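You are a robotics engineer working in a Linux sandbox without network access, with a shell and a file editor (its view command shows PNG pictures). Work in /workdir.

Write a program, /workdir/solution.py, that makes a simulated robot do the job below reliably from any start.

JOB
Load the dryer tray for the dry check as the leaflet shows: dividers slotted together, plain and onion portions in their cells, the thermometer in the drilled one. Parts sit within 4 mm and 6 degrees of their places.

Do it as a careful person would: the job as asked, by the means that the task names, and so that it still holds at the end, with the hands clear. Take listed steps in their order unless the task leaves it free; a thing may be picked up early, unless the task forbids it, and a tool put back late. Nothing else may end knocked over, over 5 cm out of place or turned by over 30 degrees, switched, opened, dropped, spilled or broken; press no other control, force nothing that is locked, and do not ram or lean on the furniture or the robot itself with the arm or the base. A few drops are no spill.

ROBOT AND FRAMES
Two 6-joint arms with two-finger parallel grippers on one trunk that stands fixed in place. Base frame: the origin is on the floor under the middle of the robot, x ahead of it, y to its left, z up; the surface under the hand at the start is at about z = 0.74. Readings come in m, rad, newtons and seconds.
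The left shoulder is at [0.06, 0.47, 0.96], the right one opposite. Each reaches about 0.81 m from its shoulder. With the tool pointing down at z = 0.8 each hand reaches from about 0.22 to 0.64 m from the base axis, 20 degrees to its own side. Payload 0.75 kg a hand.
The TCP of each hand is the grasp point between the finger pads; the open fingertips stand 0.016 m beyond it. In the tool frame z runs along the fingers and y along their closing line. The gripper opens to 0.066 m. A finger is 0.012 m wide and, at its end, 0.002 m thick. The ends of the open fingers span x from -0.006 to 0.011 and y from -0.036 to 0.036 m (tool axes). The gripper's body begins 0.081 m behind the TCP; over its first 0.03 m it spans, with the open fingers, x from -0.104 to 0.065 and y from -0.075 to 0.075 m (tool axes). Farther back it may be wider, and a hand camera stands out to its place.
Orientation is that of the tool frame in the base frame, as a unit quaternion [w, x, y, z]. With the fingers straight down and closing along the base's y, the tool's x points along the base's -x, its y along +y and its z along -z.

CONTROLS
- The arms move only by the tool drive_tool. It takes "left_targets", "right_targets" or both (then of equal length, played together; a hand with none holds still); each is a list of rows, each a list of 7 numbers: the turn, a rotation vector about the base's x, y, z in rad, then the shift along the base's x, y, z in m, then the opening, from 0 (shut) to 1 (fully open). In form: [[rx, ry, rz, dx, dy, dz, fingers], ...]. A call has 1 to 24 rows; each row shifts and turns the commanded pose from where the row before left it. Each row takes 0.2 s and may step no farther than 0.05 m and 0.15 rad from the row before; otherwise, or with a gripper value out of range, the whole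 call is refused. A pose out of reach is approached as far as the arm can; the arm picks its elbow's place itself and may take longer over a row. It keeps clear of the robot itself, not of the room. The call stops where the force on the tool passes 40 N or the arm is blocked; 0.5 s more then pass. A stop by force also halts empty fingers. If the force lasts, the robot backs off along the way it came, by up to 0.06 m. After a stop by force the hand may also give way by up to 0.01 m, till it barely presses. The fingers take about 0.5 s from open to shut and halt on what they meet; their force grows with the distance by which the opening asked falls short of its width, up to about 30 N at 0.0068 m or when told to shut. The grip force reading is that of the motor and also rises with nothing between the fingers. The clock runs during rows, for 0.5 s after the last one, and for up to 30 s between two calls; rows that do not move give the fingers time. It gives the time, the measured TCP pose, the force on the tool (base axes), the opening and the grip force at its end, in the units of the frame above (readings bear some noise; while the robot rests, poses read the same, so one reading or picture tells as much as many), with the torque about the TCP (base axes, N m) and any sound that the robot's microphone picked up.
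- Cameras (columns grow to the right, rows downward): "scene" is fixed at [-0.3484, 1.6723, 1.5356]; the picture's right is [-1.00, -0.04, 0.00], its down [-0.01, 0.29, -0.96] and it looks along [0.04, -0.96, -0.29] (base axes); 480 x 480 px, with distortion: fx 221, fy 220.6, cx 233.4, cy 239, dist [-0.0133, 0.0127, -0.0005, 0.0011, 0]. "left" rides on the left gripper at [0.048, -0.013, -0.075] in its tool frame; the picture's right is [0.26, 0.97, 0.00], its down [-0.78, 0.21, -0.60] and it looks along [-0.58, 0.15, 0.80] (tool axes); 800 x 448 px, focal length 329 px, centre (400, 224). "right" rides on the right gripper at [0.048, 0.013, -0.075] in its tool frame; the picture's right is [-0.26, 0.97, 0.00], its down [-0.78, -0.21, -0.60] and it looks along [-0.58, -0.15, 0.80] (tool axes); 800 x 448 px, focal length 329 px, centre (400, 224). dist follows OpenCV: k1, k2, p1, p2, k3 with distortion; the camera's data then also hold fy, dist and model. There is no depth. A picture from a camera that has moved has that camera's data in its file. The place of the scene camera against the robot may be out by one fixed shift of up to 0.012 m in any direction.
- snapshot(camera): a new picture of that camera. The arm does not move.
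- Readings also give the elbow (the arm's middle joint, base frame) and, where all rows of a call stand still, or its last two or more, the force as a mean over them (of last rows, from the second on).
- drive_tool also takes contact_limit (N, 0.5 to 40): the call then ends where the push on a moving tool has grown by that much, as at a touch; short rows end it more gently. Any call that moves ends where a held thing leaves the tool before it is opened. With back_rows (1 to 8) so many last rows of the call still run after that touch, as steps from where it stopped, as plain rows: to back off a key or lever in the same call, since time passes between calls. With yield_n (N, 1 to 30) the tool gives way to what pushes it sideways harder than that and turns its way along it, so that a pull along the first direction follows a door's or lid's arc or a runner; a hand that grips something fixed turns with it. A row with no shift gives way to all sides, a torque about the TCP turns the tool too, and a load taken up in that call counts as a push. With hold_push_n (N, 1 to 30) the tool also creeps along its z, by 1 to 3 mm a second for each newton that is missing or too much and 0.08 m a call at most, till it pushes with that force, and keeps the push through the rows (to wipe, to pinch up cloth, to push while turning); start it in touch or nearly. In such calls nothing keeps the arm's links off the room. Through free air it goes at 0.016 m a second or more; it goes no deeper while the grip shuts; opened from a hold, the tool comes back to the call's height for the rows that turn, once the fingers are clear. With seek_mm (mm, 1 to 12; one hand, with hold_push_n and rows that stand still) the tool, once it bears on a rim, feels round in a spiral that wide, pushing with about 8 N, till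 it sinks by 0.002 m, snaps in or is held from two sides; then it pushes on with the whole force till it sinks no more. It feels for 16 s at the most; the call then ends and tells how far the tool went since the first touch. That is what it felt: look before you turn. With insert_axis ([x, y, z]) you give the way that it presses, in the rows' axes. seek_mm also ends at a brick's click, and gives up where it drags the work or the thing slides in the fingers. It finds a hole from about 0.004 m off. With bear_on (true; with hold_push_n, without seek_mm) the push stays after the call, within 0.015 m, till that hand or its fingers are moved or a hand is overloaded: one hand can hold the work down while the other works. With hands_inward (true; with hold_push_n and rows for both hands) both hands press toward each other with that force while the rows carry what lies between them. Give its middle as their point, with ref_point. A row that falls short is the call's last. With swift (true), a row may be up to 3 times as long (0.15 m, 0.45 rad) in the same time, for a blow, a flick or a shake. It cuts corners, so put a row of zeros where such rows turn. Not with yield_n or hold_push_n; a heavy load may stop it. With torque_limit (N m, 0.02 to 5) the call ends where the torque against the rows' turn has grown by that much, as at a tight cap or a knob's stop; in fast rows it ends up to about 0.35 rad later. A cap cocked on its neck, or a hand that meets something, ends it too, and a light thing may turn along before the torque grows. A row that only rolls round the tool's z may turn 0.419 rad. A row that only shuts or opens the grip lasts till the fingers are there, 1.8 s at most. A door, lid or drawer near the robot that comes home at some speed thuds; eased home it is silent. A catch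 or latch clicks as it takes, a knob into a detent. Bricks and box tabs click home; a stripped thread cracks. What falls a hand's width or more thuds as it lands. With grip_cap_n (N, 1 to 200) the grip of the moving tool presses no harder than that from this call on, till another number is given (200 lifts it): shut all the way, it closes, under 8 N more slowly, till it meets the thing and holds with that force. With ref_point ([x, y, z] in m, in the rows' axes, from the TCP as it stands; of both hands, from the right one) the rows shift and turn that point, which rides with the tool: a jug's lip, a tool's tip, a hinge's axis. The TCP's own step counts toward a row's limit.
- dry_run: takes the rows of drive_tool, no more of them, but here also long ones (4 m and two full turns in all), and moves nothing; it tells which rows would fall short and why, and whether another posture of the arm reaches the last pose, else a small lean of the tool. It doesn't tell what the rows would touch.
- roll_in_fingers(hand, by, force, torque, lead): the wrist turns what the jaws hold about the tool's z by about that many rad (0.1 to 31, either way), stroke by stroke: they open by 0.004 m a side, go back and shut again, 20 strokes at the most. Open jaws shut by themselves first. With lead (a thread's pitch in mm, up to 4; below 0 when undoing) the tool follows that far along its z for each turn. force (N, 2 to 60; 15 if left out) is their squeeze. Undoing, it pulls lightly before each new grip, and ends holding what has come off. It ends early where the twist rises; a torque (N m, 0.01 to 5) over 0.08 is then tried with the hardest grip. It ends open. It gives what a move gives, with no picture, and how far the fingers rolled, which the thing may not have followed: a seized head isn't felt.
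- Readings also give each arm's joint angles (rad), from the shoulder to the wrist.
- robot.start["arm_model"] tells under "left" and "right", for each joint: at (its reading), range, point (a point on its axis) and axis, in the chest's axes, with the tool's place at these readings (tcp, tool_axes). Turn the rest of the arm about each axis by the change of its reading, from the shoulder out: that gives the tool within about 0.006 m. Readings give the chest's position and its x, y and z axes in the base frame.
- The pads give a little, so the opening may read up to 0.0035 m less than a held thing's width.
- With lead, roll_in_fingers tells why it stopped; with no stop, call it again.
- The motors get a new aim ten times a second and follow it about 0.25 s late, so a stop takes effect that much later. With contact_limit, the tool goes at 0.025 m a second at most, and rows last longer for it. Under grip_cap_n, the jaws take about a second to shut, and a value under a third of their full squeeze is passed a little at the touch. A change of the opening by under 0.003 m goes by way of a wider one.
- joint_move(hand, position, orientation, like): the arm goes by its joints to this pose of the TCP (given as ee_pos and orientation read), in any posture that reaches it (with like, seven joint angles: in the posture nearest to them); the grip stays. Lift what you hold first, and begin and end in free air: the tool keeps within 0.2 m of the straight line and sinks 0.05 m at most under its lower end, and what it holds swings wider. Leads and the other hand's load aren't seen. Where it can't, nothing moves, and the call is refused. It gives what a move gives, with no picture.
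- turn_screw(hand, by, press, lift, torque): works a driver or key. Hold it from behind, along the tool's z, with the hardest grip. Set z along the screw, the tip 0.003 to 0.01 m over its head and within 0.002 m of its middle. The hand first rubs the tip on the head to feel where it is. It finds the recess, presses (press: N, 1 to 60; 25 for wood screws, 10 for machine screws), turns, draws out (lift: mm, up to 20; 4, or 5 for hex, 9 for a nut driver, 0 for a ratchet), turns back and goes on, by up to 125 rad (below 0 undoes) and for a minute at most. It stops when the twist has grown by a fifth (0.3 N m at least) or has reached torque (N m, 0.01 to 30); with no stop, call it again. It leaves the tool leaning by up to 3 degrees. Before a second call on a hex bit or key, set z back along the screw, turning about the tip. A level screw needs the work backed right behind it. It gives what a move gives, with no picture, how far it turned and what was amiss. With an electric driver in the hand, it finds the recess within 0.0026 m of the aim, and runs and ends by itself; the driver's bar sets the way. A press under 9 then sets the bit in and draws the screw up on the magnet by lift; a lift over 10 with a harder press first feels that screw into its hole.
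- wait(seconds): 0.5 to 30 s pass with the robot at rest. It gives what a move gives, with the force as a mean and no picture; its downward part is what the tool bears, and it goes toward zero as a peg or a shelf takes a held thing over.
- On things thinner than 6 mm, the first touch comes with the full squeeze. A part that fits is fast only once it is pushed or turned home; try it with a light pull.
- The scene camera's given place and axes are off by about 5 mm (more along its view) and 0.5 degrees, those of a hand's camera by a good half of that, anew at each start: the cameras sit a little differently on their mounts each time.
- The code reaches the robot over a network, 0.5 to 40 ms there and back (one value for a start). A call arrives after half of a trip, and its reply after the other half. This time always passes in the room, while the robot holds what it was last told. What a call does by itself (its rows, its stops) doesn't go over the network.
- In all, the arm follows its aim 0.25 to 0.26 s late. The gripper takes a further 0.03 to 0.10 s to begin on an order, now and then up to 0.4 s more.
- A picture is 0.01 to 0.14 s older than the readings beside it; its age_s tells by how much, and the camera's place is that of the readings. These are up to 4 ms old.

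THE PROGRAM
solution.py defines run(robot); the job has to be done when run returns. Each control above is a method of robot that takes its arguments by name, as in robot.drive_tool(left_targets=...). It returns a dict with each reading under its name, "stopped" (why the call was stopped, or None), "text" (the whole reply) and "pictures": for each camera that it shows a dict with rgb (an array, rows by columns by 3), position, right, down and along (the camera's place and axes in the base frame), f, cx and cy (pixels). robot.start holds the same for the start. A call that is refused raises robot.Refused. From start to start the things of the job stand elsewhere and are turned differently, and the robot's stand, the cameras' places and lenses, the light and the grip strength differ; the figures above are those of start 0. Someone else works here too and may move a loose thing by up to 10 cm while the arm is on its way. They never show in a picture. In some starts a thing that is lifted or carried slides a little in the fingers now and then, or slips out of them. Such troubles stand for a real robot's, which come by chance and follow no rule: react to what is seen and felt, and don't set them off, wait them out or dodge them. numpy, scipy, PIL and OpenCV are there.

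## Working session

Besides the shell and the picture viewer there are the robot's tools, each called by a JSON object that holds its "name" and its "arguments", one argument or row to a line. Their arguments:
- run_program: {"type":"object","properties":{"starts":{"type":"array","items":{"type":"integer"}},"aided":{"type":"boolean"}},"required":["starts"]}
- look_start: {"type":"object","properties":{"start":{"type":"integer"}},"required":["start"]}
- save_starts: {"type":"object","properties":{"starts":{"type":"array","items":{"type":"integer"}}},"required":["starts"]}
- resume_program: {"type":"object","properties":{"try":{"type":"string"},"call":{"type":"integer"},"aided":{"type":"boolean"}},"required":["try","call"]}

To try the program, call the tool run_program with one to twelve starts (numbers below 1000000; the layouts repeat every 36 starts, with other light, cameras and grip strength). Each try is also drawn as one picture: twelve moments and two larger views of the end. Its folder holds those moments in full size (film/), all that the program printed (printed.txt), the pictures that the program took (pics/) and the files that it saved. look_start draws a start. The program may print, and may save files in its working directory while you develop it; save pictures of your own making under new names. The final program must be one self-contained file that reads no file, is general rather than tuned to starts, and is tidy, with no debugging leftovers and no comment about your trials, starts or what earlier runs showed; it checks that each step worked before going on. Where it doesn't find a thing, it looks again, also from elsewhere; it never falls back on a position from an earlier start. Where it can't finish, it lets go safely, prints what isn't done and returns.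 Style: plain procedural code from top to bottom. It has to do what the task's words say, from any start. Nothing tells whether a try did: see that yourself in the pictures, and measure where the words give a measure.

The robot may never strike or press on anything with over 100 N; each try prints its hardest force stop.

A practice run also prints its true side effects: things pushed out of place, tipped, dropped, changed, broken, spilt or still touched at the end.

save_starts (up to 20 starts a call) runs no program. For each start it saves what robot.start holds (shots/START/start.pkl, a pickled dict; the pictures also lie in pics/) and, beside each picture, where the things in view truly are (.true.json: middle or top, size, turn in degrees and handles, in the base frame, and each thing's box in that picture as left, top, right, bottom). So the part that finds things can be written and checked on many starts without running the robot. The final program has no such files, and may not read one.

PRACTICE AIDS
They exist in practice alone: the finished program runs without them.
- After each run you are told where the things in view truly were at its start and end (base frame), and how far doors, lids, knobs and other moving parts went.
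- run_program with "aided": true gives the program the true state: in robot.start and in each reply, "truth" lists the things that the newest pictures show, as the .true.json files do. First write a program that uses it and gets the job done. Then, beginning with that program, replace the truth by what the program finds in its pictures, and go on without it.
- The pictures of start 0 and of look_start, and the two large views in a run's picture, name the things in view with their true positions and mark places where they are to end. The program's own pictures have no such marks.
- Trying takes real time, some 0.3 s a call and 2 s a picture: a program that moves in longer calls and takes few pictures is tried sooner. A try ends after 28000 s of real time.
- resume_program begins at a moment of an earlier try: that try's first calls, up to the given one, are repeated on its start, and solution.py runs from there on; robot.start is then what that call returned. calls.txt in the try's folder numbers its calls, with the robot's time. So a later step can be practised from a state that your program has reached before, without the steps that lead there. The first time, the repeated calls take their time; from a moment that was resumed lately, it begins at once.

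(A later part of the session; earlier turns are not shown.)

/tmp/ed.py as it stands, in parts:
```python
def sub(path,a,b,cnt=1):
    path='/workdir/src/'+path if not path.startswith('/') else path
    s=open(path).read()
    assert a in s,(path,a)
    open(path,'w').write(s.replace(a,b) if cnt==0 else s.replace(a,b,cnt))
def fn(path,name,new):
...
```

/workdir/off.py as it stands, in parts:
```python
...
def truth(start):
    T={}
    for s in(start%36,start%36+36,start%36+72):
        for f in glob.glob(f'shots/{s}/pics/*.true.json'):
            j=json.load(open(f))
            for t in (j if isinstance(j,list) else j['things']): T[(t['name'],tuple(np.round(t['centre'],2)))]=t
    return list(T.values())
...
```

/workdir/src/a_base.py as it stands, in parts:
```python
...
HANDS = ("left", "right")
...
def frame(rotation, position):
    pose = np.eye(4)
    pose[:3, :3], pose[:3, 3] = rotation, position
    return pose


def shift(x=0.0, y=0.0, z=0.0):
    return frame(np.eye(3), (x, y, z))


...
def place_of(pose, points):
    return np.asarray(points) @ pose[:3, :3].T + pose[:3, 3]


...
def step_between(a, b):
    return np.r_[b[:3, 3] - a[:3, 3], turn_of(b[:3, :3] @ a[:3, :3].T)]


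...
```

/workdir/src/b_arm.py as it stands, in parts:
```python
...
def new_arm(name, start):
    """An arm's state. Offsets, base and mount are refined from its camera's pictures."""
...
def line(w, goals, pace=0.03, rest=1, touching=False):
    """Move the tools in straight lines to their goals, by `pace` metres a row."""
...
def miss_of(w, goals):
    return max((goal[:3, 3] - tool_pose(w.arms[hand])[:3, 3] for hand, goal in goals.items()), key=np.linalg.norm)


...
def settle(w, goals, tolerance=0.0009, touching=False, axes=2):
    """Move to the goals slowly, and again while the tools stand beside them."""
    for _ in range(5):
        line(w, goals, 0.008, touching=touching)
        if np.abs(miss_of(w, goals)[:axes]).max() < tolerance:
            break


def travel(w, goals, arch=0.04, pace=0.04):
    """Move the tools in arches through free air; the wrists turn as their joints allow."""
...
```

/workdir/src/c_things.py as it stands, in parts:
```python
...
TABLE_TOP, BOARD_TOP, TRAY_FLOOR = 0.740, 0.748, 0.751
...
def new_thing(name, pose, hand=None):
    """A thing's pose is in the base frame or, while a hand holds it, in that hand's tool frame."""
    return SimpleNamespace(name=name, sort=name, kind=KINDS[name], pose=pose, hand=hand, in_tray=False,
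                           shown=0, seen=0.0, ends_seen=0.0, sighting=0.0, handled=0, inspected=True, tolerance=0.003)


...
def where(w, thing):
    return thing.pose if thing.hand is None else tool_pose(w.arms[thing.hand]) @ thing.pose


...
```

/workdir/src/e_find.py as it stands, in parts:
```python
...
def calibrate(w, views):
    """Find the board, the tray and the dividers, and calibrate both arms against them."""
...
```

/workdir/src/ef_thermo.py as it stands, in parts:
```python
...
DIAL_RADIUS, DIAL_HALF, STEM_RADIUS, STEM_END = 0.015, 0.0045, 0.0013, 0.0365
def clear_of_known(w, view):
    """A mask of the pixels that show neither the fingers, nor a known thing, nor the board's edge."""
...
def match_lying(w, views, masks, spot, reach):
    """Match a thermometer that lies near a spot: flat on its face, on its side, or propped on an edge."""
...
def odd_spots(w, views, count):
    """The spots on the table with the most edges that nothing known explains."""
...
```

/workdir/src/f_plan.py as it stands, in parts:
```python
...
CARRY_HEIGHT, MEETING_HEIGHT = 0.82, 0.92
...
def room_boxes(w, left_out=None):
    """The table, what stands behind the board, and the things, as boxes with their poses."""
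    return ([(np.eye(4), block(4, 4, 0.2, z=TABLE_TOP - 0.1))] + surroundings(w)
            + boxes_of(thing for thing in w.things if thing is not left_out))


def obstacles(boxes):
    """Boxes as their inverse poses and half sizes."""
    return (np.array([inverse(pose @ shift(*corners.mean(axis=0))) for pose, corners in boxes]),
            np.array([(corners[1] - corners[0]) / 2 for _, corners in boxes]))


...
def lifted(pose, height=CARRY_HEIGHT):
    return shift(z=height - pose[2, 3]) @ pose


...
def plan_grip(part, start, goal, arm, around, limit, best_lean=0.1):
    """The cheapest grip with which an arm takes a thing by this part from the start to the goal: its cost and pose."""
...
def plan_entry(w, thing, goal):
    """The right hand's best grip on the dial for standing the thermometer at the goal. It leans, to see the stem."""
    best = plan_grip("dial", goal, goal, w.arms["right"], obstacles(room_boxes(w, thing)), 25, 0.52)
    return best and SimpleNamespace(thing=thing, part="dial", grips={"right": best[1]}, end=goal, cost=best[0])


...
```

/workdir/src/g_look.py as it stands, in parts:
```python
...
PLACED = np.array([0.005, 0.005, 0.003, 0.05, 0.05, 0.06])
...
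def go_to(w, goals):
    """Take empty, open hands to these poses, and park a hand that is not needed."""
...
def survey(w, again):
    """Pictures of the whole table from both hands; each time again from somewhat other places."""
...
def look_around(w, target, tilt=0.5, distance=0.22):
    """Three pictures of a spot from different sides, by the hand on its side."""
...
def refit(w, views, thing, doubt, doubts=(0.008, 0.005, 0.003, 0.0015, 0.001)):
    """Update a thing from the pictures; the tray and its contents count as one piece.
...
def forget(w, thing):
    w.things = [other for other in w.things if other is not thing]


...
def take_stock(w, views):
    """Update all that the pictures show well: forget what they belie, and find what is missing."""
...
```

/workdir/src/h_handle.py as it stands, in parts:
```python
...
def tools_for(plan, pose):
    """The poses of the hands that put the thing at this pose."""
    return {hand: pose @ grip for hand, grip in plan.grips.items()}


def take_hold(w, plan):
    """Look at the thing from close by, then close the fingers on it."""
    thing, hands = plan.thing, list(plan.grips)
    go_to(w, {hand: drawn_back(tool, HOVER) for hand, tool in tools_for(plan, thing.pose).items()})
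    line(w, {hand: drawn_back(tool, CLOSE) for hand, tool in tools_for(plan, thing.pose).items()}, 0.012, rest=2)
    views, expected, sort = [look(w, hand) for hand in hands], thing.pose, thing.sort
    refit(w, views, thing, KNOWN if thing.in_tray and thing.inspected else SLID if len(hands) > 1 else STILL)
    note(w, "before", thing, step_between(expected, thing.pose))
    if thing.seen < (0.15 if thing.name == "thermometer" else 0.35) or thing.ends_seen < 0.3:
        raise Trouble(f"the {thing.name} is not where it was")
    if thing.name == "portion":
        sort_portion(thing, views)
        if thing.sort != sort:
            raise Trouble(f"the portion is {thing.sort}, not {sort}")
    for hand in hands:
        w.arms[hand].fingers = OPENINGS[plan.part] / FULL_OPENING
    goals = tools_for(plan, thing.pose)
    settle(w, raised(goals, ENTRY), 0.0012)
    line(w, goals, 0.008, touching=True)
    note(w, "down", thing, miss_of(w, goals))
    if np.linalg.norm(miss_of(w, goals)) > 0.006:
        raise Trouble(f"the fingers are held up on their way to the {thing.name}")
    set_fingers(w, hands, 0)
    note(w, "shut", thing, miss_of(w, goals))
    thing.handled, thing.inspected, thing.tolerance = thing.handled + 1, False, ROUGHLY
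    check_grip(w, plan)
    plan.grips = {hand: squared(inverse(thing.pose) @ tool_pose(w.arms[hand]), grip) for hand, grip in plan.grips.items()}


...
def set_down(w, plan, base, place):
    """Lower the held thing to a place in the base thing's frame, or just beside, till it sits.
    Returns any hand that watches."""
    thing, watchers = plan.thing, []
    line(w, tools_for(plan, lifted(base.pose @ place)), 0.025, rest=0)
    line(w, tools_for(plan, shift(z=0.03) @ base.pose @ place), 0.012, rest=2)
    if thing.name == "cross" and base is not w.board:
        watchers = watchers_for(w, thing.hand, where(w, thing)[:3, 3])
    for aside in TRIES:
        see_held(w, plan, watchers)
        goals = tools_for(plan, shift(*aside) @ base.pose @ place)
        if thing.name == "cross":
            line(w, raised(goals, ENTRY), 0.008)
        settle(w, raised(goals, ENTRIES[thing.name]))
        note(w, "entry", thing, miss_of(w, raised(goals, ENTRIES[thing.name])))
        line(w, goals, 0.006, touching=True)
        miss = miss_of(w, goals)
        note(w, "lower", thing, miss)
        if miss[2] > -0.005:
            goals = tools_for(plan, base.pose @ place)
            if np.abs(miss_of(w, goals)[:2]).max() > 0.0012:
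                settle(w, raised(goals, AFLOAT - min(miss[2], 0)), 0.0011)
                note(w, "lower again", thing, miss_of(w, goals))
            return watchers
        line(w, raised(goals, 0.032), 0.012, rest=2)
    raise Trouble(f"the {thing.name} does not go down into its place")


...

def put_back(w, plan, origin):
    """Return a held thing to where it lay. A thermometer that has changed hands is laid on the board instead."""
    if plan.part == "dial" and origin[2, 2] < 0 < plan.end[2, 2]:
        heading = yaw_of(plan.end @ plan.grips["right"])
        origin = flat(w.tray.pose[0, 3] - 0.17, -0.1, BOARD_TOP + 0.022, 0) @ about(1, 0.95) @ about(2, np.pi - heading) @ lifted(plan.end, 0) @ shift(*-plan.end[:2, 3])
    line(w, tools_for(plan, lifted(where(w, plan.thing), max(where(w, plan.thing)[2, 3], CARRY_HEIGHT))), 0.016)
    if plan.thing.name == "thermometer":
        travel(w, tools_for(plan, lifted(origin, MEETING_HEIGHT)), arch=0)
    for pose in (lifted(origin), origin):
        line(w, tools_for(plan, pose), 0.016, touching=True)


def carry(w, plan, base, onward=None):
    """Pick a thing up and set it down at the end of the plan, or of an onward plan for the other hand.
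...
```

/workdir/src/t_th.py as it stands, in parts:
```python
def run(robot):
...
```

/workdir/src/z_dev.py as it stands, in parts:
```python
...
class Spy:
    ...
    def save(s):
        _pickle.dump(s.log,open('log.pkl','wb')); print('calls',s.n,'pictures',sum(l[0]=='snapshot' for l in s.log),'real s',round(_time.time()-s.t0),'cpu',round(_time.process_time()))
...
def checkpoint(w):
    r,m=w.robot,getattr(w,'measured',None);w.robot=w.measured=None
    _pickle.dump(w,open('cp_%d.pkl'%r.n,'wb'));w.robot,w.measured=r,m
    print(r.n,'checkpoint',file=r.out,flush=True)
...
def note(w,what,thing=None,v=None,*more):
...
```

```bash
cd /workdir && cat src/z_dev.py src/t_job.py src/t_th.py ed.py nt.sh mm.py off.py; cat q5.py o7.py
```

```text
# ---- dev harness
import pickle as _pickle, time as _time, traceback as _tb
class Spy:
    def __init__(s,robot):
        s._r=robot; s.start=robot.start; s.Refused=robot.Refused; s.log=[('start',{},robot.start)]; s.t0=_time.time(); s.truth=robot.start.get('truth'); s.n=0; s.marks=0; s.last=robot.start; s.out=open('notes.txt','w')
    def __getattr__(s,name):
        f=getattr(s._r,name)
        def g(**kw):
            r=f(**kw); s.n+=1
            if 'left_ee_pos' in r: s.last=r
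            if r.get('truth'): s.truth=r['truth']
            s.log.append((name,kw,{k:v for k,v in r.items() if k!='pictures'})); return r
        return g
    def save(s):
        _pickle.dump(s.log,open('log.pkl','wb')); print('calls',s.n,'pictures',sum(l[0]=='snapshot' for l in s.log),'real s',round(_time.time()-s.t0),'cpu',round(_time.process_time()))
np.set_printoptions(precision=1,suppress=True,linewidth=200)
def mm(step): return ' '.join('%.1f'%v for v in np.r_[step[:3]*1000,np.degrees(step[3:])])
_NAMES={'long':'long','cross':'cross','portion':'portion','tray':'dryer tray','thermometer':'button thermom'}
def true_of(w,thing):
    T=[x for x in (w.robot.truth or []) if _NAMES[thing.name] in x['name']]
    x=min(T,key=lambda x:np.linalg.norm(np.array(x['centre'])-where(w,thing)[:3,3]),default=None)
    return x if x and np.linalg.norm(np.array(x['centre'])-where(w,thing)[:3,3])<0.11 else None
def desc(p):
    if p is None: return 'none'
    return ' '.join('%s lean%d off%d yaw%d'%(h,round(np.degrees(np.arcsin(np.clip(-g[2,0],-1,1)))),place_of(g,(0,0,.01))[0]*1000,np.degrees(yaw_of(p.end@g@about(1,np.pi)))) for h,g in p.grips.items())+' cost %.1f from %s'%(p.cost,mm(p.thing.pose[:3,3]))
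def checkpoint(w):
    r,m=w.robot,getattr(w,'measured',None);w.robot=w.measured=None
    _pickle.dump(w,open('cp_%d.pkl'%r.n,'wb'));w.robot,w.measured=r,m
    print(r.n,'checkpoint',file=r.out,flush=True)
def resume(robot,path):
    w=_pickle.load(open(path,'rb'));w.robot=robot;robot.n=int(path.split('cp_')[1][:-4])
    for t in w.things: t.kind=KINDS[t.name]
    return w
def keep(w,tag,data):
    r,m=w.robot,getattr(w,'measured',None);w.robot=w.measured=None
    _pickle.dump((w,data),open('k_%d_%s.pkl'%(r.n,tag),'wb'));w.robot,w.measured=r,m
def mark_thermo(w,view,P,name):
    cam=camera_in(view);pts,_,vis=thermometer_outline(cam[:3,3],P[None,:3,3],P[None,:3,2]);px=pixels_of(view.arm,cam,pts[0][vis[0]])[0]
    im=np.ascontiguousarray(view.rgb[:,:,::-1])
    for p in np.clip(px,-999,1999): cv2.circle(im,tuple(np.round(p*16).astype(int)),14,(0,0,255),-1,cv2.LINE_AA,4)
    im=np.ascontiguousarray(im[::-1,::-1]);cv2.putText(im,name[1:7],(5,20),0,0.7,(255,255,255),2);cv2.imwrite(name,im)
def note(w,what,thing=None,v=None,*more):
    R=w.robot;t=''
    if R is None or not hasattr(R,'out'): return
    if what=='plan': print(R.n,'== plan',thing,desc(v),'gap %.3f wanted %.3f'%more,file=R.out,flush=True);return
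    if what=='inspect':
        keep(w,'inspect',(w.tray,[SimpleNamespace(**{**v.__dict__,'colours':None}) for v in thing],R.truth));print(R.n,'inspect tray-home',mm(step_between(w.home,w.tray.pose)),'%.2f'%w.tray.seen,file=R.out)
        tr=true_of(w,w.tray)
        for t in w.things:
            if t.in_tray and t.sort in STEPS:
                b=inverse(w.tray.pose)@t.pose;g=min(STEPS[t.sort],key=lambda g:np.linalg.norm(g[:3,3]-b[:3,3]));x=true_of(w,t);s=''
                if x and tr and np.linalg.norm(np.array(x['centre'])-t.pose[:3,3])<.02: s='true '+mm((inverse(flat(*tr['centre'],np.radians(tr['yaw'])))@flat(*x['centre'],0))[:3,3]-g[:3,3])
                print('  ',t.sort,mm(g[:2,3]),'off',mm(b[:3,3]-g[:3,3]),'y%.1f'%((np.degrees(yaw_of(b)-yaw_of(g))+90)%180-90),'%.2f/%.2f'%(t.seen,t.ends_seen),'ok' if lies_at(t,w.tray.pose@g) else 'BAD',s,file=R.out,flush=True)
        return
    if what=='spot':
        keep(w,'spot',(w.tray,[SimpleNamespace(**{**x.__dict__,'colours':None}) for x in thing],R.truth));tr=[x for x in R.truth or [] if 'button' in x['name']]
        print(R.n,'spot',mm(v),'->',mm(more[0][:3,3]),'tilt %.0f'%np.degrees(np.arccos(more[0][2,2])),' '.join('%.2f/%.2f'%r[:2] for r in w.results),*[(x['centre'],x['tilt']) for x in tr],file=R.out,flush=True)
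        for j,x in enumerate(thing): mark_thermo(w,x,more[0],f'm{R.n:04d}_{j}.jpg')
        return
    if getattr(thing,'name','')=='thermometer' and what in('before','held','placed','found'):
        vs=[f.view for f in w.measured];keep(w,what,(thing,[SimpleNamespace(**{**x.__dict__,'colours':None}) for x in vs],R.truth));P=where(w,thing)
        for j,x in enumerate(vs): mark_thermo(w,x,P,f'm{R.n:04d}_{j}.jpg')
        print(R.n,what,'thermo','' if v is None else mm(v),'seen %.2f'%thing.seen,'at',mm(P[:3,3]),'tilt %.1f'%np.degrees(np.arccos(P[2,2])),*[(x['centre'],x['tilt']) for x in R.truth or [] if 'button' in x['name']],file=R.out,flush=True);return
    if not hasattr(thing,'name'): print(R.n,what,thing if thing is not None else '',v if v is not None else '',*more,file=R.out,flush=True);return
    if what in('before','held','placed','slid to','found'):
        if what!='found' or len(w.measured)<60: keep(w,what.split()[0],(thing,[SimpleNamespace(**{**v.__dict__,'colours':None}) for v in {id(f.view):f.view for f in w.measured}.values()],R.truth))
        ims={}
        for f in w.measured:
            im=ims.setdefault(id(f.view),np.ascontiguousarray(f.view.rgb[:,:,::-1]))
            for a,b,c in zip(f.pixels,f.normals*(f.gaps/f.scale)[:,None],f.clear): cv2.line(im,tuple(np.round(a*16).astype(int)),tuple(np.round((a+b*3*c)*16).astype(int)),(0,255,255) if c else (0,0,255),1,cv2.LINE_AA,4)
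        for j,im in enumerate(list(ims.values())[:3]):
            im=np.ascontiguousarray(im[::-1,::-1]);cv2.putText(im,f'{R.n} {what} {thing.name}',(5,20),0,0.7,(255,255,255),2);cv2.imwrite(f'm{R.n:04d}_{j}.jpg',im)
        t='seen %.2f/%.2f n%d'%(thing.seen,thing.ends_seen,thing.shown)
        if thing.name=='portion' and what in('before','found'): t+=' %s %.2f %.2f q%.0f'%(thing.sort,*getattr(thing,'features',(0,0)),thing.sighting)
        x,tr=true_of(w,thing),true_of(w,w.tray)
        if x and tr:
            a=inverse(flat(*tr['centre'],np.radians(tr['yaw'])))@flat(*x['centre'],np.radians(x['yaw']));b=inverse(w.tray.pose)@where(w,thing)
            if thing is w.tray: a=flat(*tr['centre'],np.radians(tr['yaw']));b=thing.pose
            t+=" | true %.0f %.0f %.0f y%.0f t%s est-true %s y%.1f"%(*a[:3,3]*1000,np.degrees(yaw_of(a)),x['tilt'],mm(b[:3,3]-a[:3,3]),(np.degrees(yaw_of(b)-yaw_of(a))+90)%180-90)
    if what in('shut',): t='w '+' '.join('%.1f'%(a.width*1000) for a in w.arms.values())
    print(R.n,what,thing.name,'' if v is None else mm(v),t,*['%.2f'%x for x in more],file=R.out,flush=True)
RESUME=None
def run(robot):
    robot=Spy(robot)
    try:
        if RESUME: w=resume(robot,RESUME)
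        else:
            w=SimpleNamespace(robot=robot,arms={h:new_arm(h,robot.start) for h in HANDS},things=[],surveys=0,subject=None)
            views=survey(w,0)
            calibrate(w,views)
            take_stock(w,views)
            w.home=w.tray.pose
            spot=odd_spots(w,views,1)[0];near=best_views(views,spot,4)
            sc,P=match_lying(w,near,[clear_of_known(w,v) for v in near],spot,.016)
            w.things.append(new_thing('thermometer',P))
            note(w,'things',[(t.sort,mm(t.pose[:3,3]),round(t.seen,2)) for t in w.things],sc)
        troubles=0
        while troubles<3:
            checkpoint(w)
            try:
                step=next_step(w)
                fresh={t.name for t in w.things if not t.inspected and t.in_tray}
                if fresh and step is None or fresh-{'portion'} and step[0] not in COUNTS: inspect(w)
                elif step is None: break
                else: advance(w,*step)
            except Trouble as e:
                troubles+=1
                print(robot.n,'TROUBLE',e);note(w,'TROUBLE',str(e))
                try: recover(w)
                except Trouble as e: print(robot.n,'TROUBLE in recover',e)
        if troubles<3:
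            slide_tray(w,w.home)
            inspect(w)
        go_to(w,{})
    except Exception: _tb.print_exc()
    finally: robot.save()
def run(robot):
    robot=Spy(robot)
    try:
        w=SimpleNamespace(robot=robot,arms={h:new_arm(h,robot.start) for h in HANDS},things=[],surveys=0,subject=None)
        views=survey(w,0)
        calibrate(w,views)
        take_stock(w,views)
        w.home=w.tray.pose
        find_thermometer(w,views)
        checkpoint(w)
        th=w.things[-1];dr=next(t for t in w.things if t.sort=='drilled')
        goal=shift(*place_of(dr.pose,(0,0,.0255)))
        onward=plan_entry(w,th,goal)
        best=plan_grip('stem',th.pose,th.pose,w.arms['left'],obstacles(room_boxes(w,th)),25)
        note(w,'grip',best[0],best[1][:3,2].round(2),(th.pose@best[1])[:3,2].round(2),onward.cost)
        plan=SimpleNamespace(thing=th,part='stem',grips={'left':best[1]},end=th.pose)
        carry(w,plan,dr,onward)
        vs=look_around(w,goal[:3,3],1.0,.17);refit(w,vs,th,PLACED);note(w,'found',th,step_between(goal,th.pose))
        go_to(w,{})
    except Exception: _tb.print_exc()
    finally: robot.save()
def sub(path,a,b,cnt=1):
    path='/workdir/src/'+path if not path.startswith('/') else path
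    s=open(path).read()
    assert a in s,(path,a)
    open(path,'w').write(s.replace(a,b) if cnt==0 else s.replace(a,b,cnt))
def fn(path,name,new):
    "replace a whole top-level def"
    import re
    path='/workdir/src/'+path
    s=open(path).read()
    m=re.search(r'^def '+name+r'\(.*?(?=^\S|\Z)',s,re.S|re.M)
    m=re.search(r'^def '+name+r'\([^\n]*\n(?:(?:[ \t][^\n]*)?\n)*',s,re.M)
    assert m,(path,name)
    open(path,'w').write(s[:m.start()]+(new.strip('\n')+'\n\n\n' if new.strip() else '')+s[m.end():])
#!/bin/sh
# compact notes
grep -v -E "checkpoint|aslant|level|^[0-9]+ (down|entry|shut|things)" runs/$1*/notes.txt | sed -e 's/ 0\.0/ 0/g; s/ -0\.0/ 0/g; s/est-true/e/; s/seen //; s/| true/|/' | cut -c1-140
import sys,cv2,numpy as np,glob
# mm.py run cols scale names...
run=glob.glob(f'runs/{sys.argv[1]}*')[0];cols=int(sys.argv[2]);sc=float(sys.argv[3]);ims=[]
for n in sys.argv[4:]:
    n,_,j=n.partition('_')
    for f in sorted(glob.glob(f'{run}/m{int(n):04d}_{j or "*"}.jpg')): ims.append(cv2.resize(cv2.imread(f),None,fx=sc,fy=sc,interpolation=cv2.INTER_AREA if sc<1 else cv2.INTER_CUBIC))
while len(ims)%cols: ims.append(np.zeros_like(ims[0]))
cv2.imwrite('v/m.png',np.vstack([np.hstack(ims[i:i+cols]) for i in range(0,len(ims),cols)]))
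import pickle,sys,glob,json,time,numpy as np,cv2
import solution as S
np.set_printoptions(precision=3,suppress=True,linewidth=200)
from types import SimpleNamespace as NS
def load(run,upto=None):
    L=pickle.load(open(glob.glob(f'runs/{run}*')[0]+'/log.pkl','rb'));st=L[0][2]
    w=NS(arms={h:S.new_arm(h,st) for h in S.HANDS},things=[]);views=[]
    for i,(name,kw,r) in enumerate(L[1:upto]):
        if name=='snapshot':
            if kw['camera']=='scene': continue
            w.robot=NS(snapshot=lambda camera:r);views.append(S.look(w,kw['camera']));views[-1].call=i+1
        elif 'left_ee_pos' in r:
            for a in w.arms.values(): S.read_arm(a,r)
    return w,views,L
def truth(start):
    T={}
    for s in(start%36,start%36+36,start%36+72):
        for f in glob.glob(f'shots/{s}/pics/*.true.json'):
            j=json.load(open(f))
            for t in (j if isinstance(j,list) else j['things']): T[(t['name'],tuple(np.round(t['centre'],2)))]=t
    return list(T.values())
def draw(w,view,measured=(),things=None):
    im=np.ascontiguousarray(view.rgb[:,:,::-1]);m=S.clear_of_fingers(view)
    cv2.drawContours(im,cv2.findContours(m,cv2.RETR_LIST,cv2.CHAIN_APPROX_NONE)[0],-1,(255,0,255),1)
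    for f in measured:
        if f.view is view:
            for a,n,d in zip(f.pixels,f.normals,f.gaps/f.scale):
                cv2.line(im,tuple(np.round(a*16).astype(int)),tuple(np.round((a+n*d*3)*16).astype(int)),(0,255,255),1,cv2.LINE_AA,4)
    return im[::-1,::-1]
def sheet(ims,cols,sc,out='v/m.png'):
    ims=[cv2.resize(np.ascontiguousarray(i),None,fx=sc,fy=sc,interpolation=cv2.INTER_AREA if sc<1 else cv2.INTER_CUBIC) for i in ims]
    while len(ims)%cols: ims.append(np.zeros_like(ims[0]))
    cv2.imwrite(out,np.vstack([np.hstack(ims[i:i+cols]) for i in range(0,len(ims),cols)]))
def compare(w,T,verbose=True):
    out=[]
    for t in w.things:
        c=[x for x in T if t.name in x['name']]
        if not c: continue
        x=min(c,key=lambda x:np.linalg.norm(np.array(x['centre'])-t.pose[:3,3]))
        d=(t.pose[:3,3]-x['centre'])*1000;dy=(np.degrees(S.yaw_of(t.pose))-x['yaw']+90)%180-90
        out.append(np.r_[d,dy])
        if verbose: print(f"{x['name'][:14]:14}",d,round(dy,1),'tilt',round(np.degrees(np.arccos(min(1,t.pose[2,2])))),x['tilt'],'seen %.2f'%t.seen,'score %.2f'%getattr(t,'score',0))
    return np.array(out)
def cal(run):
    w,views,fingers=pickle.load(open(f'v/cal_{run}.pkl','rb'))
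    for t in w.things+fingers: t.kind=S.KINDS[t.name]
    return w,views,fingers
def gauge(w,T):
    "pose G with estimate = G @ truth, from the dividers"
    A=[];B=[]
    for t in w.things:
        if t.name in('long','cross'):
            x=min((x for x in T if t.name in x['name']),key=lambda x:np.linalg.norm(np.array(x['centre'])-t.pose[:3,3]))
            if np.linalg.norm(np.array(x['centre'])-t.pose[:3,3])<0.015:
                P=S.flat(*x['centre'],np.radians(x['yaw']))
                e=np.array([[-.08,0,0],[.08,0,0]])*(3 if t.name=='long' else 1)
                a=S.place_of(P,e);b=S.place_of(t.pose,e)
                if np.linalg.norm(a[0]-b[0])>.05:b=b[::-1]
                A+=list(a);B+=list(b)
    A=np.array(A)[:,:2];B=np.array(B)[:,:2];a=A-A.mean(0);b=B-B.mean(0)
    th=np.arctan2((a[:,0]*b[:,1]-a[:,1]*b[:,0]).sum(),(a*b).sum());G=S.about(2,th);G[:2,3]=B.mean(0)-G[:2,:2]@A.mean(0)
    return G
def crop(w,view,pose,size,px=300,pad=1.25,edges=True):
    cam=S.camera_in(view);P=S.place_of(pose,S.CORNERS*size);p,d=S.pixels_of(view.arm,cam,P)
    if d.min()<0.03 or (np.abs(p.mean(0)-view.arm.centre)>view.arm.centre-10).any(): return None
    c=(p.min(0)+p.max(0))/2;r=(p.max(0)-p.min(0)).max()/2*pad;k=px/2/r
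    M=np.array([[-k,0,px/2+k*c[0]],[0,-k,px/2+k*c[1]]])
    im=cv2.warpAffine(np.ascontiguousarray(view.rgb[:,:,::-1]),M,(px,px),flags=cv2.INTER_CUBIC)
    im=np.uint8(255*(im/255.)**0.75)
    q=np.int32((p@M[:,:2].T+M[:,2])*16)
    if edges:
      for i in range(8):
        for j in(1,2,4):
            if not i&j: cv2.line(im,tuple(q[i]),tuple(q[i|j]),(0,255,255),1,cv2.LINE_AA,4)
    return im,r
import sv,solution as S,numpy as np,off,time
w,views=sv.world('016_start37')
th=S.new_thing('thermometer',S.flat(.63,.33,.7525,0)@S.about(1,np.pi));w.things=[w.board,w.tray,th]
for tx,ty in((.53,0.12),(.579,.02),(.629,-.08),(.629,.12)):
    w.tray.pose=S.flat(tx,ty,.7585,-np.pi/2);w.board.pose=S.flat(tx-.076,ty,.744,np.pi/2)
    goal=w.tray.pose@S.shift(.197,-.0468,.029)
    t=time.time();p=S.plan_entry(w,th,goal);g=p.grips['right'];T=goal@g
    print(tx,ty,'entry cost %.1f lean %.0f yaw %.0f'%(p.cost,np.degrees(np.arcsin(-T[2,0])),np.degrees(S.yaw_of(T@S.about(1,np.pi)))),'%.1fs'%(time.time()-t))
    for ang in(-100,-50,0,30,50,90,100):
        sg=S.shift(z=-.027)@S.about(1,np.radians(ang))@S.shift(z=-.009)
        t=time.time()
        try: L=S.plan_meeting(w,sg,g);print('  ',ang,'left z',L[:3,2].round(2),'x',L[:3,0].round(2),'axis',(L@S.inverse(sg))[:3,2].round(2),'q',S.joints_for(w.arms['left'],L).round(1),'%.1fs'%(time.time()-t))
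        except S.Trouble as e: print('  ',ang,e)
from off import *
np.set_printoptions(precision=3)
def desc(p):
    if p is None: return '-'
    g=p.grips[0];lean=np.degrees(np.arcsin(np.clip(-g.holding[2,0],-1,1)))
    return '%s%d/%d/%.0f'%(g.hand[0],round(lean),abs(S.place_of(g.holding,(0,0,.01))[0])*1000+.5,p.cost)
st=pickle.load(open('shots/0/start.pkl','rb'))
for s in range(36):
    T=truth(s);w=NS(arms={h:S.new_arm(h,st) for h in S.HANDS},things=[])
    tr=[x for x in T if 'tray' in x['name']][0]['centre']
    w.board=S.new_thing('board',S.flat(tr[0]-.076,tr[1],.744,-np.pi/2));w.tray=S.new_thing('tray',S.flat(tr[0],tr[1],.7585,-np.pi/2));w.things=[w.board,w.tray]
    for x in T:
        for k in('long','cross','portion'):
            if k in x['name']: w.things.append(S.new_thing(k,S.resting(w,k,*x['centre'][:2],np.radians(x['yaw']))));w.things[-1].x=x
    out=[];t0=time.time()
    w.tray.pose[0,3]-=0.018
    L=[t for t in w.things if t.name=='long']
    if L:
        g=w.tray.pose@S.shift(z=-0.0005);out.append(desc(S.plan_move(w,L[0],L[0].pose,g)));L[0].pose=g;L[0].in_tray=True
    C=[t for t in w.things if t.name=='cross']
    S.move_to(w,w.tray,S.shift(-0.05)@w.tray.pose)
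    for n in S.NOTCHES:
        g=w.tray.pose@S.flat(n,0,-.0005,np.pi/2)
        P=[S.plan_move(w,c,c.pose,g) for c in C];P=[p for p in P if p];out.append(desc(min(P,key=lambda p:p.cost) if P else None))
    w.things=[t for t in w.things if t.name!='cross']
    S.move_to(w,w.tray,S.shift(0.44-w.tray.pose[0,3])@w.tray.pose)
    for n in S.NOTCHES: w.things.append(S.new_thing('cross',w.tray.pose@S.flat(n,0,-.0005,np.pi/2)))
    out.append('|')
    P=[t for t in w.things if t.name=='portion']
    gap=min((np.abs(S.place_of(t.pose,S.CORNERS*t.kind.size)[:,1]-tr[1]).min()-.26 for t in P if t.pose[0,3]<tr[0]),default=1)
    for key,cells in(('plain',[(-.1,.047),(-.1,-.047),(-.2,.047),(-.2,-.047)]),('onion beef',[(0,.047),(0,-.047),(.1,.047),(.1,-.047),(.2,.047)]),('drill',[(.2,-.047)])):
        left=[t for t in P if key in t.x['name']]
        for c in cells:
            if not left: break
            g=w.tray.pose@S.shift(*c,0.0025)
            Q=[(S.plan_move(w,t,t.pose,g),t) for t in left];Q=[q for q in Q if q[0]]
            if Q: p,t=min(Q,key=lambda q:q[0].cost);t.pose=g;left.remove(t) if False else None;left=[u for u in left if u is not t];out.append(desc(p))
            else: out.append('-')
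        for t in left:
            g=S.flat(0.42,tr[1]+np.sign(t.pose[1,3]-tr[1])*.36,.759,S.yaw_of(t.pose));others=w.things;w.things=[w.board,w.tray,t]
            out.append('[%.2f,%.2f,%d:%s]'%(*t.x['centre'][:2],t.x['yaw'],desc(S.plan_move(w,t,t.pose,g))));w.things=others
        out.append('|')
    print(s,tr[:2],'gap%d'%(gap*1000),' '.join(out),flush=True)
```

```bash
cd /workdir && export OMP_NUM_THREADS=1 OPENBLAS_NUM_THREADS=1 && cat sv.py && python - <<'E'
from off import *
for s in range(36):
    T=truth(s)
    tr=[x for x in T if 'tray' in x['name']][0]['centre']
    th=[x for x in T if 'button' in x['name']]
    print(s,tr[:2],[(x['centre'],x['tilt'],x['yaw']) for x in th], len([x for x in T if 'portion' in x['name']]),len([x for x in T if 'cross' in x['name']]),len([x for x in T if 'long' in x['name']]))
print({x['name'] for x in truth(0)})
E
ls runs
```

```text
# offline survey of a run -> cached calibrated world
import pickle,glob,os,sys,numpy as np,cv2,solution as S,off
from types import SimpleNamespace as NS
def views_of(run,first=0,count=20,w=None):
    d=glob.glob(f'runs/{run}*')[0];L=pickle.load(open(d+'/log.pkl','rb'));st=L[0][2]
    pics=sorted((f for f in glob.glob(d+'/pics/*.png') if not os.path.basename(f).startswith('000')),key=lambda f:int(os.path.basename(f).split('_')[0]))
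    w=w or NS(arms={h:S.new_arm(h,st) for h in S.HANDS},things=[],surveys=0,subject=None);views=[];k=0
    for i,(name,kw,r) in enumerate(L[1:]):
        if name=='snapshot':
            if first<=k<first+count:
                assert kw['camera'] in pics[k]
                rep={'pictures':{kw['camera']:{'rgb':cv2.imread(pics[k])[...,::-1]}}}
                w.robot=NS(snapshot=lambda camera:rep);views.append(S.look(w,kw['camera'],S.SURVEYING));views[-1].call=i+1
            k+=1
            if k>=first+count: break
        elif 'left_ee_pos' in r:
            for a in w.arms.values(): S.read_arm(a,r)
    w.robot=None
    return w,views
def world(run,fresh=False):
    f=f'v/w_{run}.pkl'
    if fresh or not os.path.exists(f):
        w,views=views_of(run);S.calibrate(w,views);w.measured=None
        for v in views: v.colours=None
        pickle.dump((w,views),open(f,'wb'))
    w,views=pickle.load(open(f,'rb'))
    for t in w.things: t.kind=S.KINDS[t.name]
    return w,views
RUNS=['010_start0','010_start14','010_start15','010_start17','010_start22','010_start30','014_start1','016_start37','016_start53']
0 [0.579, -0.03] [] 10 4 1
1 [0.578, 0.02] [] 11 4 1
2 [0.536, 0.027] [] 10 4 1
3 [0.579, 0.07] [] 10 4 1
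4 [0.578, 0.02] [] 10 4 1
5 [0.529, 0.02] [] 10 4 1
6 [0.629, 0.07] [] 10 4 1
7 [0.579, 0.07] [] 10 4 1
8 [0.529, 0.02] [] 10 4 1
9 [0.528, 0.12] [] 10 4 1
10 [0.536, 0.024] [] 10 4 1
11 [0.578, -0.03] [] 10 4 1
12 [0.579, 0.07] [] 10 4 1
13 [0.529, 0.07] [] 10 4 1
14 [0.629, 0.12] [] 10 4 1
15 [0.628, 0.07] [] 10 4 1
16 [0.529, 0.07] [([0.405, 0.455, 0.768], 180, -166.0)] 9 4 1
17 [0.528, 0.027] [] 10 4 1
18 [0.578, 0.07] [] 9 4 1
19 [0.529, 0.02] [] 10 4 1
20 [0.536, 0.028] [] 10 4 1
21 [0.579, -0.03] [] 10 4 1
22 [0.529, 0.07] [([0.58, 0.386, 0.763], 92, -14.0)] 10 3 1
23 [0.579, -0.03] [([0.632, 0.385, 0.768], 180, 9.0)] 9 4 1
24 [0.579, -0.03] [] 10 4 1
25 [0.529, -0.03] [([0.397, 0.435, 0.764], 159, 169.0)] 10 3 1
26 [0.579, 0.02] [] 10 4 1
27 [0.579, -0.03] [] 10 4 1
28 [0.528, 0.02] [] 10 4 1
29 [0.578, 0.07] [] 10 4 1
30 [0.529, 0.02] [([0.674, 0.321, 0.749], 66, 78.0)] 10 3 1
31 [0.528, 0.02] [] 10 3 1
32 [0.528, 0.02] [] 10 4 1
33 [0.579, -0.03] [([0.721, 0.333, 0.76], 180, -151.0)] 9 4 1
34 [0.578, -0.03] [] 10 4 1
35 [0.579, -0.08] [] 10 4 1
{'dryer tray', 'plain beef portion', 'onion beef portion', 'cross divider', 'drilled onion portion', 'long divider'}
002_start1
004_start0
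005_start5
006_start3
007_start3
008_start5
009_start5
010_start0
010_start14
010_start15
010_start17
010_start22
010_start30
011_start1
012_start1
013_start1
014_start1
014_start17
015_start37
015_start53
016_start37
016_start53
017_start37
017_start53
018_start53
019_start37
019_start53
020_start37
021_start22
021_start4
```

```bash
cd /workdir && cp -r src src_bak2 && python - <<'E'
from ed import *
sub('h_handle.py','''    note(w, "down", thing, miss_of(w, goals))
    if np.linalg.norm(miss_of(w, goals)) > 0.006:
''','''    miss = miss_of(w, goals)
    note(w, "down", thing, miss)
    if miss[2] > -0.005 and np.linalg.norm(miss) > 0.003:
        settle(w, goals, 0.002, axes=3)
        note(w, "down again", thing, miss_of(w, goals))
    if np.linalg.norm(miss_of(w, goals)) > 0.006:
''')
sub('h_handle.py','''    line(w, goals, 0.008, touching=True)
    miss = miss_of''','''    line(w, goals, 0.008, touching=thing.name != "thermometer")
    miss = miss_of''')
fn('h_handle.py','put_back','''
def put_back(w, plan, origin):
    """Return a held thing to where it lay. A thermometer that has changed hands is set down before the tray."""
    held = where(w, plan.thing)
    line(w, tools_for(plan, lifted(held, max(held[2, 3], CARRY_HEIGHT))), 0.016)
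    if plan.thing.name == "thermometer":
        if plan.end[2, 2] - origin[2, 2] > 0.3:
            origin = frame(plan.end[:3, :3], (w.tray.pose[0, 3] - 0.18, -0.05, BOARD_TOP + STEM_END + 0.002))
        travel(w, tools_for(plan, lifted(origin, MEETING_HEIGHT)), arch=0)
    for pose in (lifted(origin), origin):
        line(w, tools_for(plan, pose), 0.016, touching=True)
''')
fn('g_look.py','find_thermometer','''
def find_thermometer(w, spots):
    """Look closely at these spots till one shows the thermometer lying there. Returns whether one did."""
    for spot in spots:
        views = look_around(w, spot, 0.6, 0.17)
        if len(views) > 1:
            score, share, pose = match_lying(w, views, [clear_of_known(w, view) for view in views], spot, 0.018)
            note(w, "spot", views, spot, pose)
            if score > 0.22:
                w.thermometer.pose = pose
                w.things.append(w.thermometer)
                return True
    return False
''')
open('src/t_th.py','w').write('''def run(robot):
    robot=Spy(robot)
    try:
        w=SimpleNamespace(robot=robot,arms={h:new_arm(h,robot.start) for h in HANDS},things=[],surveys=0,subject=None,thermometer=new_thing('thermometer',np.eye(4)))
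        views=survey(w,0)
        calibrate(w,views)
        take_stock(w,views)
        w.home=w.tray.pose
        spots=odd_spots(w,views,3)
        find_thermometer(w,spots[1:]);forget(w,w.thermometer)
        find_thermometer(w,spots)
        checkpoint(w)
        th=w.things[-1];dr=next(t for t in w.things if t.sort=='drilled')
        goal=shift(*place_of(dr.pose,(0,0,.028)))
        onward=plan_entry(w,th,goal)
        best=plan_grip('stem',th.pose,th.pose,w.arms['left'],obstacles(room_boxes(w,th)),25)
        note(w,'grip',best[0],best[1][:3,2].round(2),(th.pose@best[1])[:3,2].round(2),onward and onward.cost,dr.pose[:3,3].round(3).tolist())
        plan=SimpleNamespace(thing=th,part='stem',grips={'left':best[1]},end=th.pose)
        carry(w,plan,dr,onward)
        vs=look_around(w,goal[:3,3],1.0,.17);refit(w,vs,th,PLACED);note(w,'found',th,step_between(goal,th.pose))
        go_to(w,{})
    except Exception: _tb.print_exc()
    finally: robot.save()
''')
E
./build.sh t_th.py && export OMP_NUM_THREADS=1 OPENBLAS_NUM_THREADS=1 && python - <<'E'
from off import *
for s in range(36):
    print(s,[(x['centre'][:2]) for x in truth(s) if 'drilled' in x['name']],end='; ')
E
```

```text
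0 [[0.643, -0.489]]; 1 [[0.623, -0.424]]; 2 [[0.613, -0.43]]; 3 [[0.644, -0.412]]; 4 [[0.626, -0.385]]; 5 [[0.576, -0.385]]; 6 [[0.676, -0.335]]; 7 [[0.626, -0.335]]; 8 [[0.484, -0.512]]; 9 [[0.582, -0.339]]; 10 [[0.584, -0.381]]; 11 [[0.339, -0.363]]; 12 [[0.61, -0.368]]; 13 [[0.58, -0.281]]; 14 [[0.689, -0.308]]; 15 [[0.618, -0.448]]; 16 [[0.573, -0.406]]; 17 [[0.399, -0.482]]; 18 [[0.626, -0.335]]; 19 [[0.573, -0.419]]; 20 [[0.454, -0.311]]; 21 [[0.601, -0.528]]; 22 [[0.576, -0.335]]; 23 [[0.389, -0.509]]; 24 [[0.635, -0.519]]; 25 [[0.592, -0.396]]; 26 [[0.647, -0.438]]; 27 [[0.674, -0.495]]; 28 [[0.427, -0.492]]; 29 [[0.626, -0.335]]; 30 [[0.579, -0.415]]; 31 [[0.6, -0.398]]; 32 [[0.552, -0.398]]; 33 [[0.634, -0.537]]; 34 [[0.671, -0.526]]; 35 [[0.638, -0.413]]; 
```

{"name": "run_program", "arguments": {
  "starts": [4,30,25,33],
  "aided": true
}}

```text
start 4: the program ran to its end; ended at 187 s after 92 calls; force stops 0; side effects: none; picture: runs/022_start4/film.png
truly, at the start (base frame, m): dryer tray middle [0.578, 0.02, 0.758], turned -90.0 degrees; long divider middle [0.43, 0.02, 0.756], turned -90.0 degrees; cross divider middle [0.347, 0.135, 0.756], turned -90.0 degrees; cross divider middle [0.348, -0.095, 0.756], turned -90.0 degrees; cross divider middle [0.387, 0.135, 0.756], turned -90.0 degrees; cross divider middle [0.388, -0.095, 0.756], turned -90.0 degrees; plain beef portion middle [0.405, 0.335, 0.759], turned 4.0 degrees; plain beef portion middle [0.382, 0.517, 0.755], turned -53.0 degrees; plain beef portion middle [0.53, 0.335, 0.759], turned -2.0 degrees; plain beef portion middle [0.605, 0.485, 0.757], turned 44.0 degrees; onion beef portion middle [0.458, -0.487, 0.751], turned 28.0 degrees; onion beef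 portion middle [0.342, -0.447, 0.757], turned -96.0 degrees; onion beef portion middle [0.348, -0.254, 0.759], turned -13.0 degrees; onion beef portion middle [0.472, -0.316, 0.759], turned -54.0 degrees; onion beef portion middle [0.619, -0.489, 0.751], turned 20.0 degrees; drilled onion portion middle [0.626, -0.385, 0.759], turned -2.0 degrees
truly, at the end (base frame, m): dryer tray middle [0.578, 0.02, 0.758], turned -90.0 degrees; long divider middle [0.43, 0.02, 0.756], turned -90.0 degrees; cross divider middle [0.347, 0.135, 0.756], turned -90.0 degrees; cross divider middle [0.348, -0.095, 0.756], turned -90.0 degrees; cross divider middle [0.387, 0.135, 0.756], turned -90.0 degrees; cross divider middle [0.388, -0.095, 0.756], turned -90.0 degrees; plain beef portion middle [0.405, 0.335, 0.759], turned 4.0 degrees; plain beef portion middle [0.382, 0.517, 0.755], turned -53.0 degrees; plain beef portion middle [0.53, 0.335, 0.759], turned -2.0 degrees; plain beef portion middle [0.605, 0.485, 0.757], turned 44.0 degrees; onion beef portion middle [0.458, -0.487, 0.751], turned 28.0 degrees; onion beef portion middle [0.342, -0.447, 0.757], turned -96.0 degrees; onion beef portion middle [0.348, -0.254, 0.759], turned -13.0 degrees; onion beef portion middle [0.472, -0.316, 0.759], turned -54.0 degrees; onion beef portion middle [0.619, -0.489, 0.751], turned 20.0 degrees; drilled onion portion middle [0.624, -0.382, 0.759], turned -2.0 degrees
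calls 92 pictures 39 real s 272 cpu 82

start 30: the program ran to its end; ended at 152 s after 65 calls; force stops 0; side effects: none; picture: runs/022_start30/film.png
truly, at the start (base frame, m): dryer tray middle [0.529, 0.02, 0.758], turned -90.0 degrees; long divider middle [0.381, 0.02, 0.756], turned -90.0 degrees; cross divider middle [0.298, 0.135, 0.756], turned -90.0 degrees; cross divider middle [0.338, 0.135, 0.756], turned -90.0 degrees; cross divider middle [0.336, -0.084, 0.756], turned -89.0 degrees; plain beef portion middle [0.306, 0.332, 0.759], turned -174.0 degrees; plain beef portion middle [0.313, 0.476, 0.758], turned -11.0 degrees; plain beef portion middle [0.481, 0.335, 0.759], turned -2.0 degrees; plain beef portion middle [0.45, 0.444, 0.759], turned 159.0 degrees; onion beef portion middle [0.381, -0.495, 0.751], turned 90.0 degrees; onion beef portion middle [0.336, -0.385, 0.759], turned -4.0 degrees; onion beef portion middle [0.456, -0.295, 0.759], turned -5.0 degrees; onion beef portion middle [0.456, -0.385, 0.759], turned 2.0 degrees; onion beef portion middle [0.576, -0.295, 0.759], turned 3.0 degrees; drilled onion portion middle [0.579, -0.415, 0.759], turned 131.0 degrees; button thermometer middle [0.674, 0.321, 0.749], turned 78.0 degrees
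truly, at the end (base frame, m): dryer tray middle [0.529, 0.02, 0.758], turned -90.0 degrees; long divider middle [0.381, 0.02, 0.756], turned -90.0 degrees; cross divider middle [0.338, 0.135, 0.756], turned -90.0 degrees; cross divider middle [0.336, -0.084, 0.756], turned -89.0 degrees; plain beef portion middle [0.313, 0.476, 0.758], turned -11.0 degrees; plain beef portion middle [0.481, 0.335, 0.759], turned -2.0 degrees; plain beef portion middle [0.45, 0.444, 0.759], turned 159.0 degrees; onion beef portion middle [0.381, -0.495, 0.751], turned 90.0 degrees; onion beef portion middle [0.336, -0.385, 0.759], turned -4.0 degrees; onion beef portion middle [0.456, -0.295, 0.759], turned -5.0 degrees; onion beef portion middle [0.456, -0.385, 0.759], turned 2.0 degrees; onion beef portion middle [0.576, -0.295, 0.759], turned 3.0 degrees; drilled onion portion middle [0.579, -0.415, 0.759], turned 131.0 degrees
Traceback (most recent call last):
  File "solution.py", line 1793, in run
    note(w,'grip',best[0],best[1][:3,2].round(2),(th.pose@best[1])[:3,2].round(2),onward and onward.cost,dr.pose[:3,3].round(3).tolist())
                  ~~~~^^^
TypeError: 'NoneType' object is not subscriptable
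calls 65 pictures 35 real s 247 cpu 85

start 25: the program ran to its end; ended at 189 s after 91 calls; force stops 0; side effects: none; picture: runs/022_start25/film.png
truly, at the start (base frame, m): dryer tray middle [0.529, -0.03, 0.758], turned -90.0 degrees; long divider middle [0.381, -0.03, 0.756], turned -90.0 degrees; cross divider middle [0.297, 0.085, 0.756], turned -90.0 degrees; cross divider middle [0.337, 0.085, 0.756], turned -90.0 degrees; cross divider middle [0.338, -0.145, 0.756], turned -90.0 degrees; plain beef portion middle [0.355, 0.285, 0.759], turned 4.0 degrees; plain beef portion middle [0.488, 0.285, 0.759], turned -14.0 degrees; plain beef portion middle [0.623, 0.412, 0.759], turned -158.0 degrees; plain beef portion middle [0.48, 0.399, 0.759], turned -4.0 degrees; onion beef portion middle [0.336, -0.345, 0.759], turned 3.0 degrees; onion beef portion middle [0.336, -0.435, 0.759], turned -4.0 degrees; onion beef portion middle [0.447, -0.426, 0.759], turned 88.0 degrees; onion beef portion middle [0.333, -0.538, 0.751], turned 10.0 degrees; onion beef portion middle [0.514, -0.564, 0.751], turned -3.0 degrees; drilled onion portion middle [0.592, -0.396, 0.759], turned 145.0 degrees; button thermometer middle [0.397, 0.435, 0.764], turned 169.0 degrees
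truly, at the end (base frame, m): dryer tray middle [0.529, -0.03, 0.758], turned -90.0 degrees; long divider middle [0.381, -0.03, 0.756], turned -90.0 degrees; cross divider middle [0.297, 0.085, 0.756], turned -90.0 degrees; cross divider middle [0.287, -0.16, 0.756], turned 83.0 degrees; cross divider middle [0.337, 0.085, 0.756], turned -90.0 degrees; cross divider middle [0.338, -0.145, 0.756], turned -90.0 degrees; plain beef portion middle [0.355, 0.285, 0.759], turned 4.0 degrees; plain beef portion middle [0.488, 0.285, 0.759], turned -14.0 degrees; plain beef portion middle [0.623, 0.412, 0.759], turned -158.0 degrees; plain beef portion middle [0.48, 0.399, 0.759], turned -4.0 degrees; onion beef portion middle [0.336, -0.345, 0.759], turned 3.0 degrees; onion beef portion middle [0.336, -0.435, 0.759], turned -4.0 degrees; onion beef portion middle [0.447, -0.426, 0.759], turned 88.0 degrees; onion beef portion middle [0.333, -0.538, 0.751], turned 10.0 degrees; onion beef portion middle [0.514, -0.564, 0.751], turned -3.0 degrees; drilled onion portion middle [0.592, -0.395, 0.759], turned 145.0 degrees
calls 91 pictures 39 real s 278 cpu 82

start 33: the program ran to its end; ended at 190 s after 93 calls; force stops 0; side effects: none; picture: runs/022_start33/film.png
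truly, at the start (base frame, m): dryer tray middle [0.579, -0.03, 0.758], turned -90.0 degrees; long divider middle [0.431, -0.03, 0.756], turned -90.0 degrees; cross divider middle [0.347, 0.085, 0.756], turned -90.0 degrees; cross divider middle [0.348, -0.145, 0.756], turned -90.0 degrees; cross divider middle [0.387, 0.085, 0.756], turned -90.0 degrees; cross divider middle [0.388, -0.145, 0.756], turned -90.0 degrees; plain beef portion middle [0.345, 0.249, 0.759], turned -176.0 degrees; plain beef portion middle [0.369, 0.438, 0.757], turned 40.0 degrees; plain beef portion middle [0.53, 0.285, 0.759], turned -2.0 degrees; plain beef portion middle [0.538, 0.395, 0.759], turned -95.0 degrees; onion beef portion middle [0.386, -0.345, 0.759], turned 3.0 degrees; onion beef portion middle [0.414, -0.475, 0.759], turned -109.0 degrees; onion beef portion middle [0.506, -0.345, 0.759], turned -5.0 degrees; onion beef portion middle [0.644, -0.377, 0.759], turned 114.0 degrees; drilled onion portion middle [0.634, -0.537, 0.751], turned 2.0 degrees; button thermometer middle [0.721, 0.333, 0.76], turned -151.0 degrees
truly, at the end (base frame, m): dryer tray middle [0.579, -0.03, 0.758], turned -90.0 degrees; long divider middle [0.431, -0.03, 0.756], turned -90.0 degrees; cross divider middle [0.347, 0.085, 0.756], turned -90.0 degrees; cross divider middle [0.348, -0.145, 0.756], turned -90.0 degrees; cross divider middle [0.387, 0.085, 0.756], turned -90.0 degrees; cross divider middle [0.388, -0.145, 0.756], turned -90.0 degrees; plain beef portion middle [0.345, 0.249, 0.759], turned -176.0 degrees; plain beef portion middle [0.369, 0.438, 0.757], turned 40.0 degrees; plain beef portion middle [0.53, 0.285, 0.759], turned -2.0 degrees; plain beef portion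 middle [0.538, 0.395, 0.759], turned -95.0 degrees; onion beef portion middle [0.386, -0.345, 0.759], turned 3.0 degrees; onion beef portion middle [0.414, -0.475, 0.759], turned -109.0 degrees; onion beef portion middle [0.506, -0.345, 0.759], turned -5.0 degrees; onion beef portion middle [0.521, -0.467, 0.759], turned -56.0 degrees; onion beef portion middle [0.644, -0.377, 0.759], turned 114.0 degrees; drilled onion portion middle [0.636, -0.535, 0.751], turned 2.0 degrees
calls 93 pictures 39 real s 277 cpu 83
```

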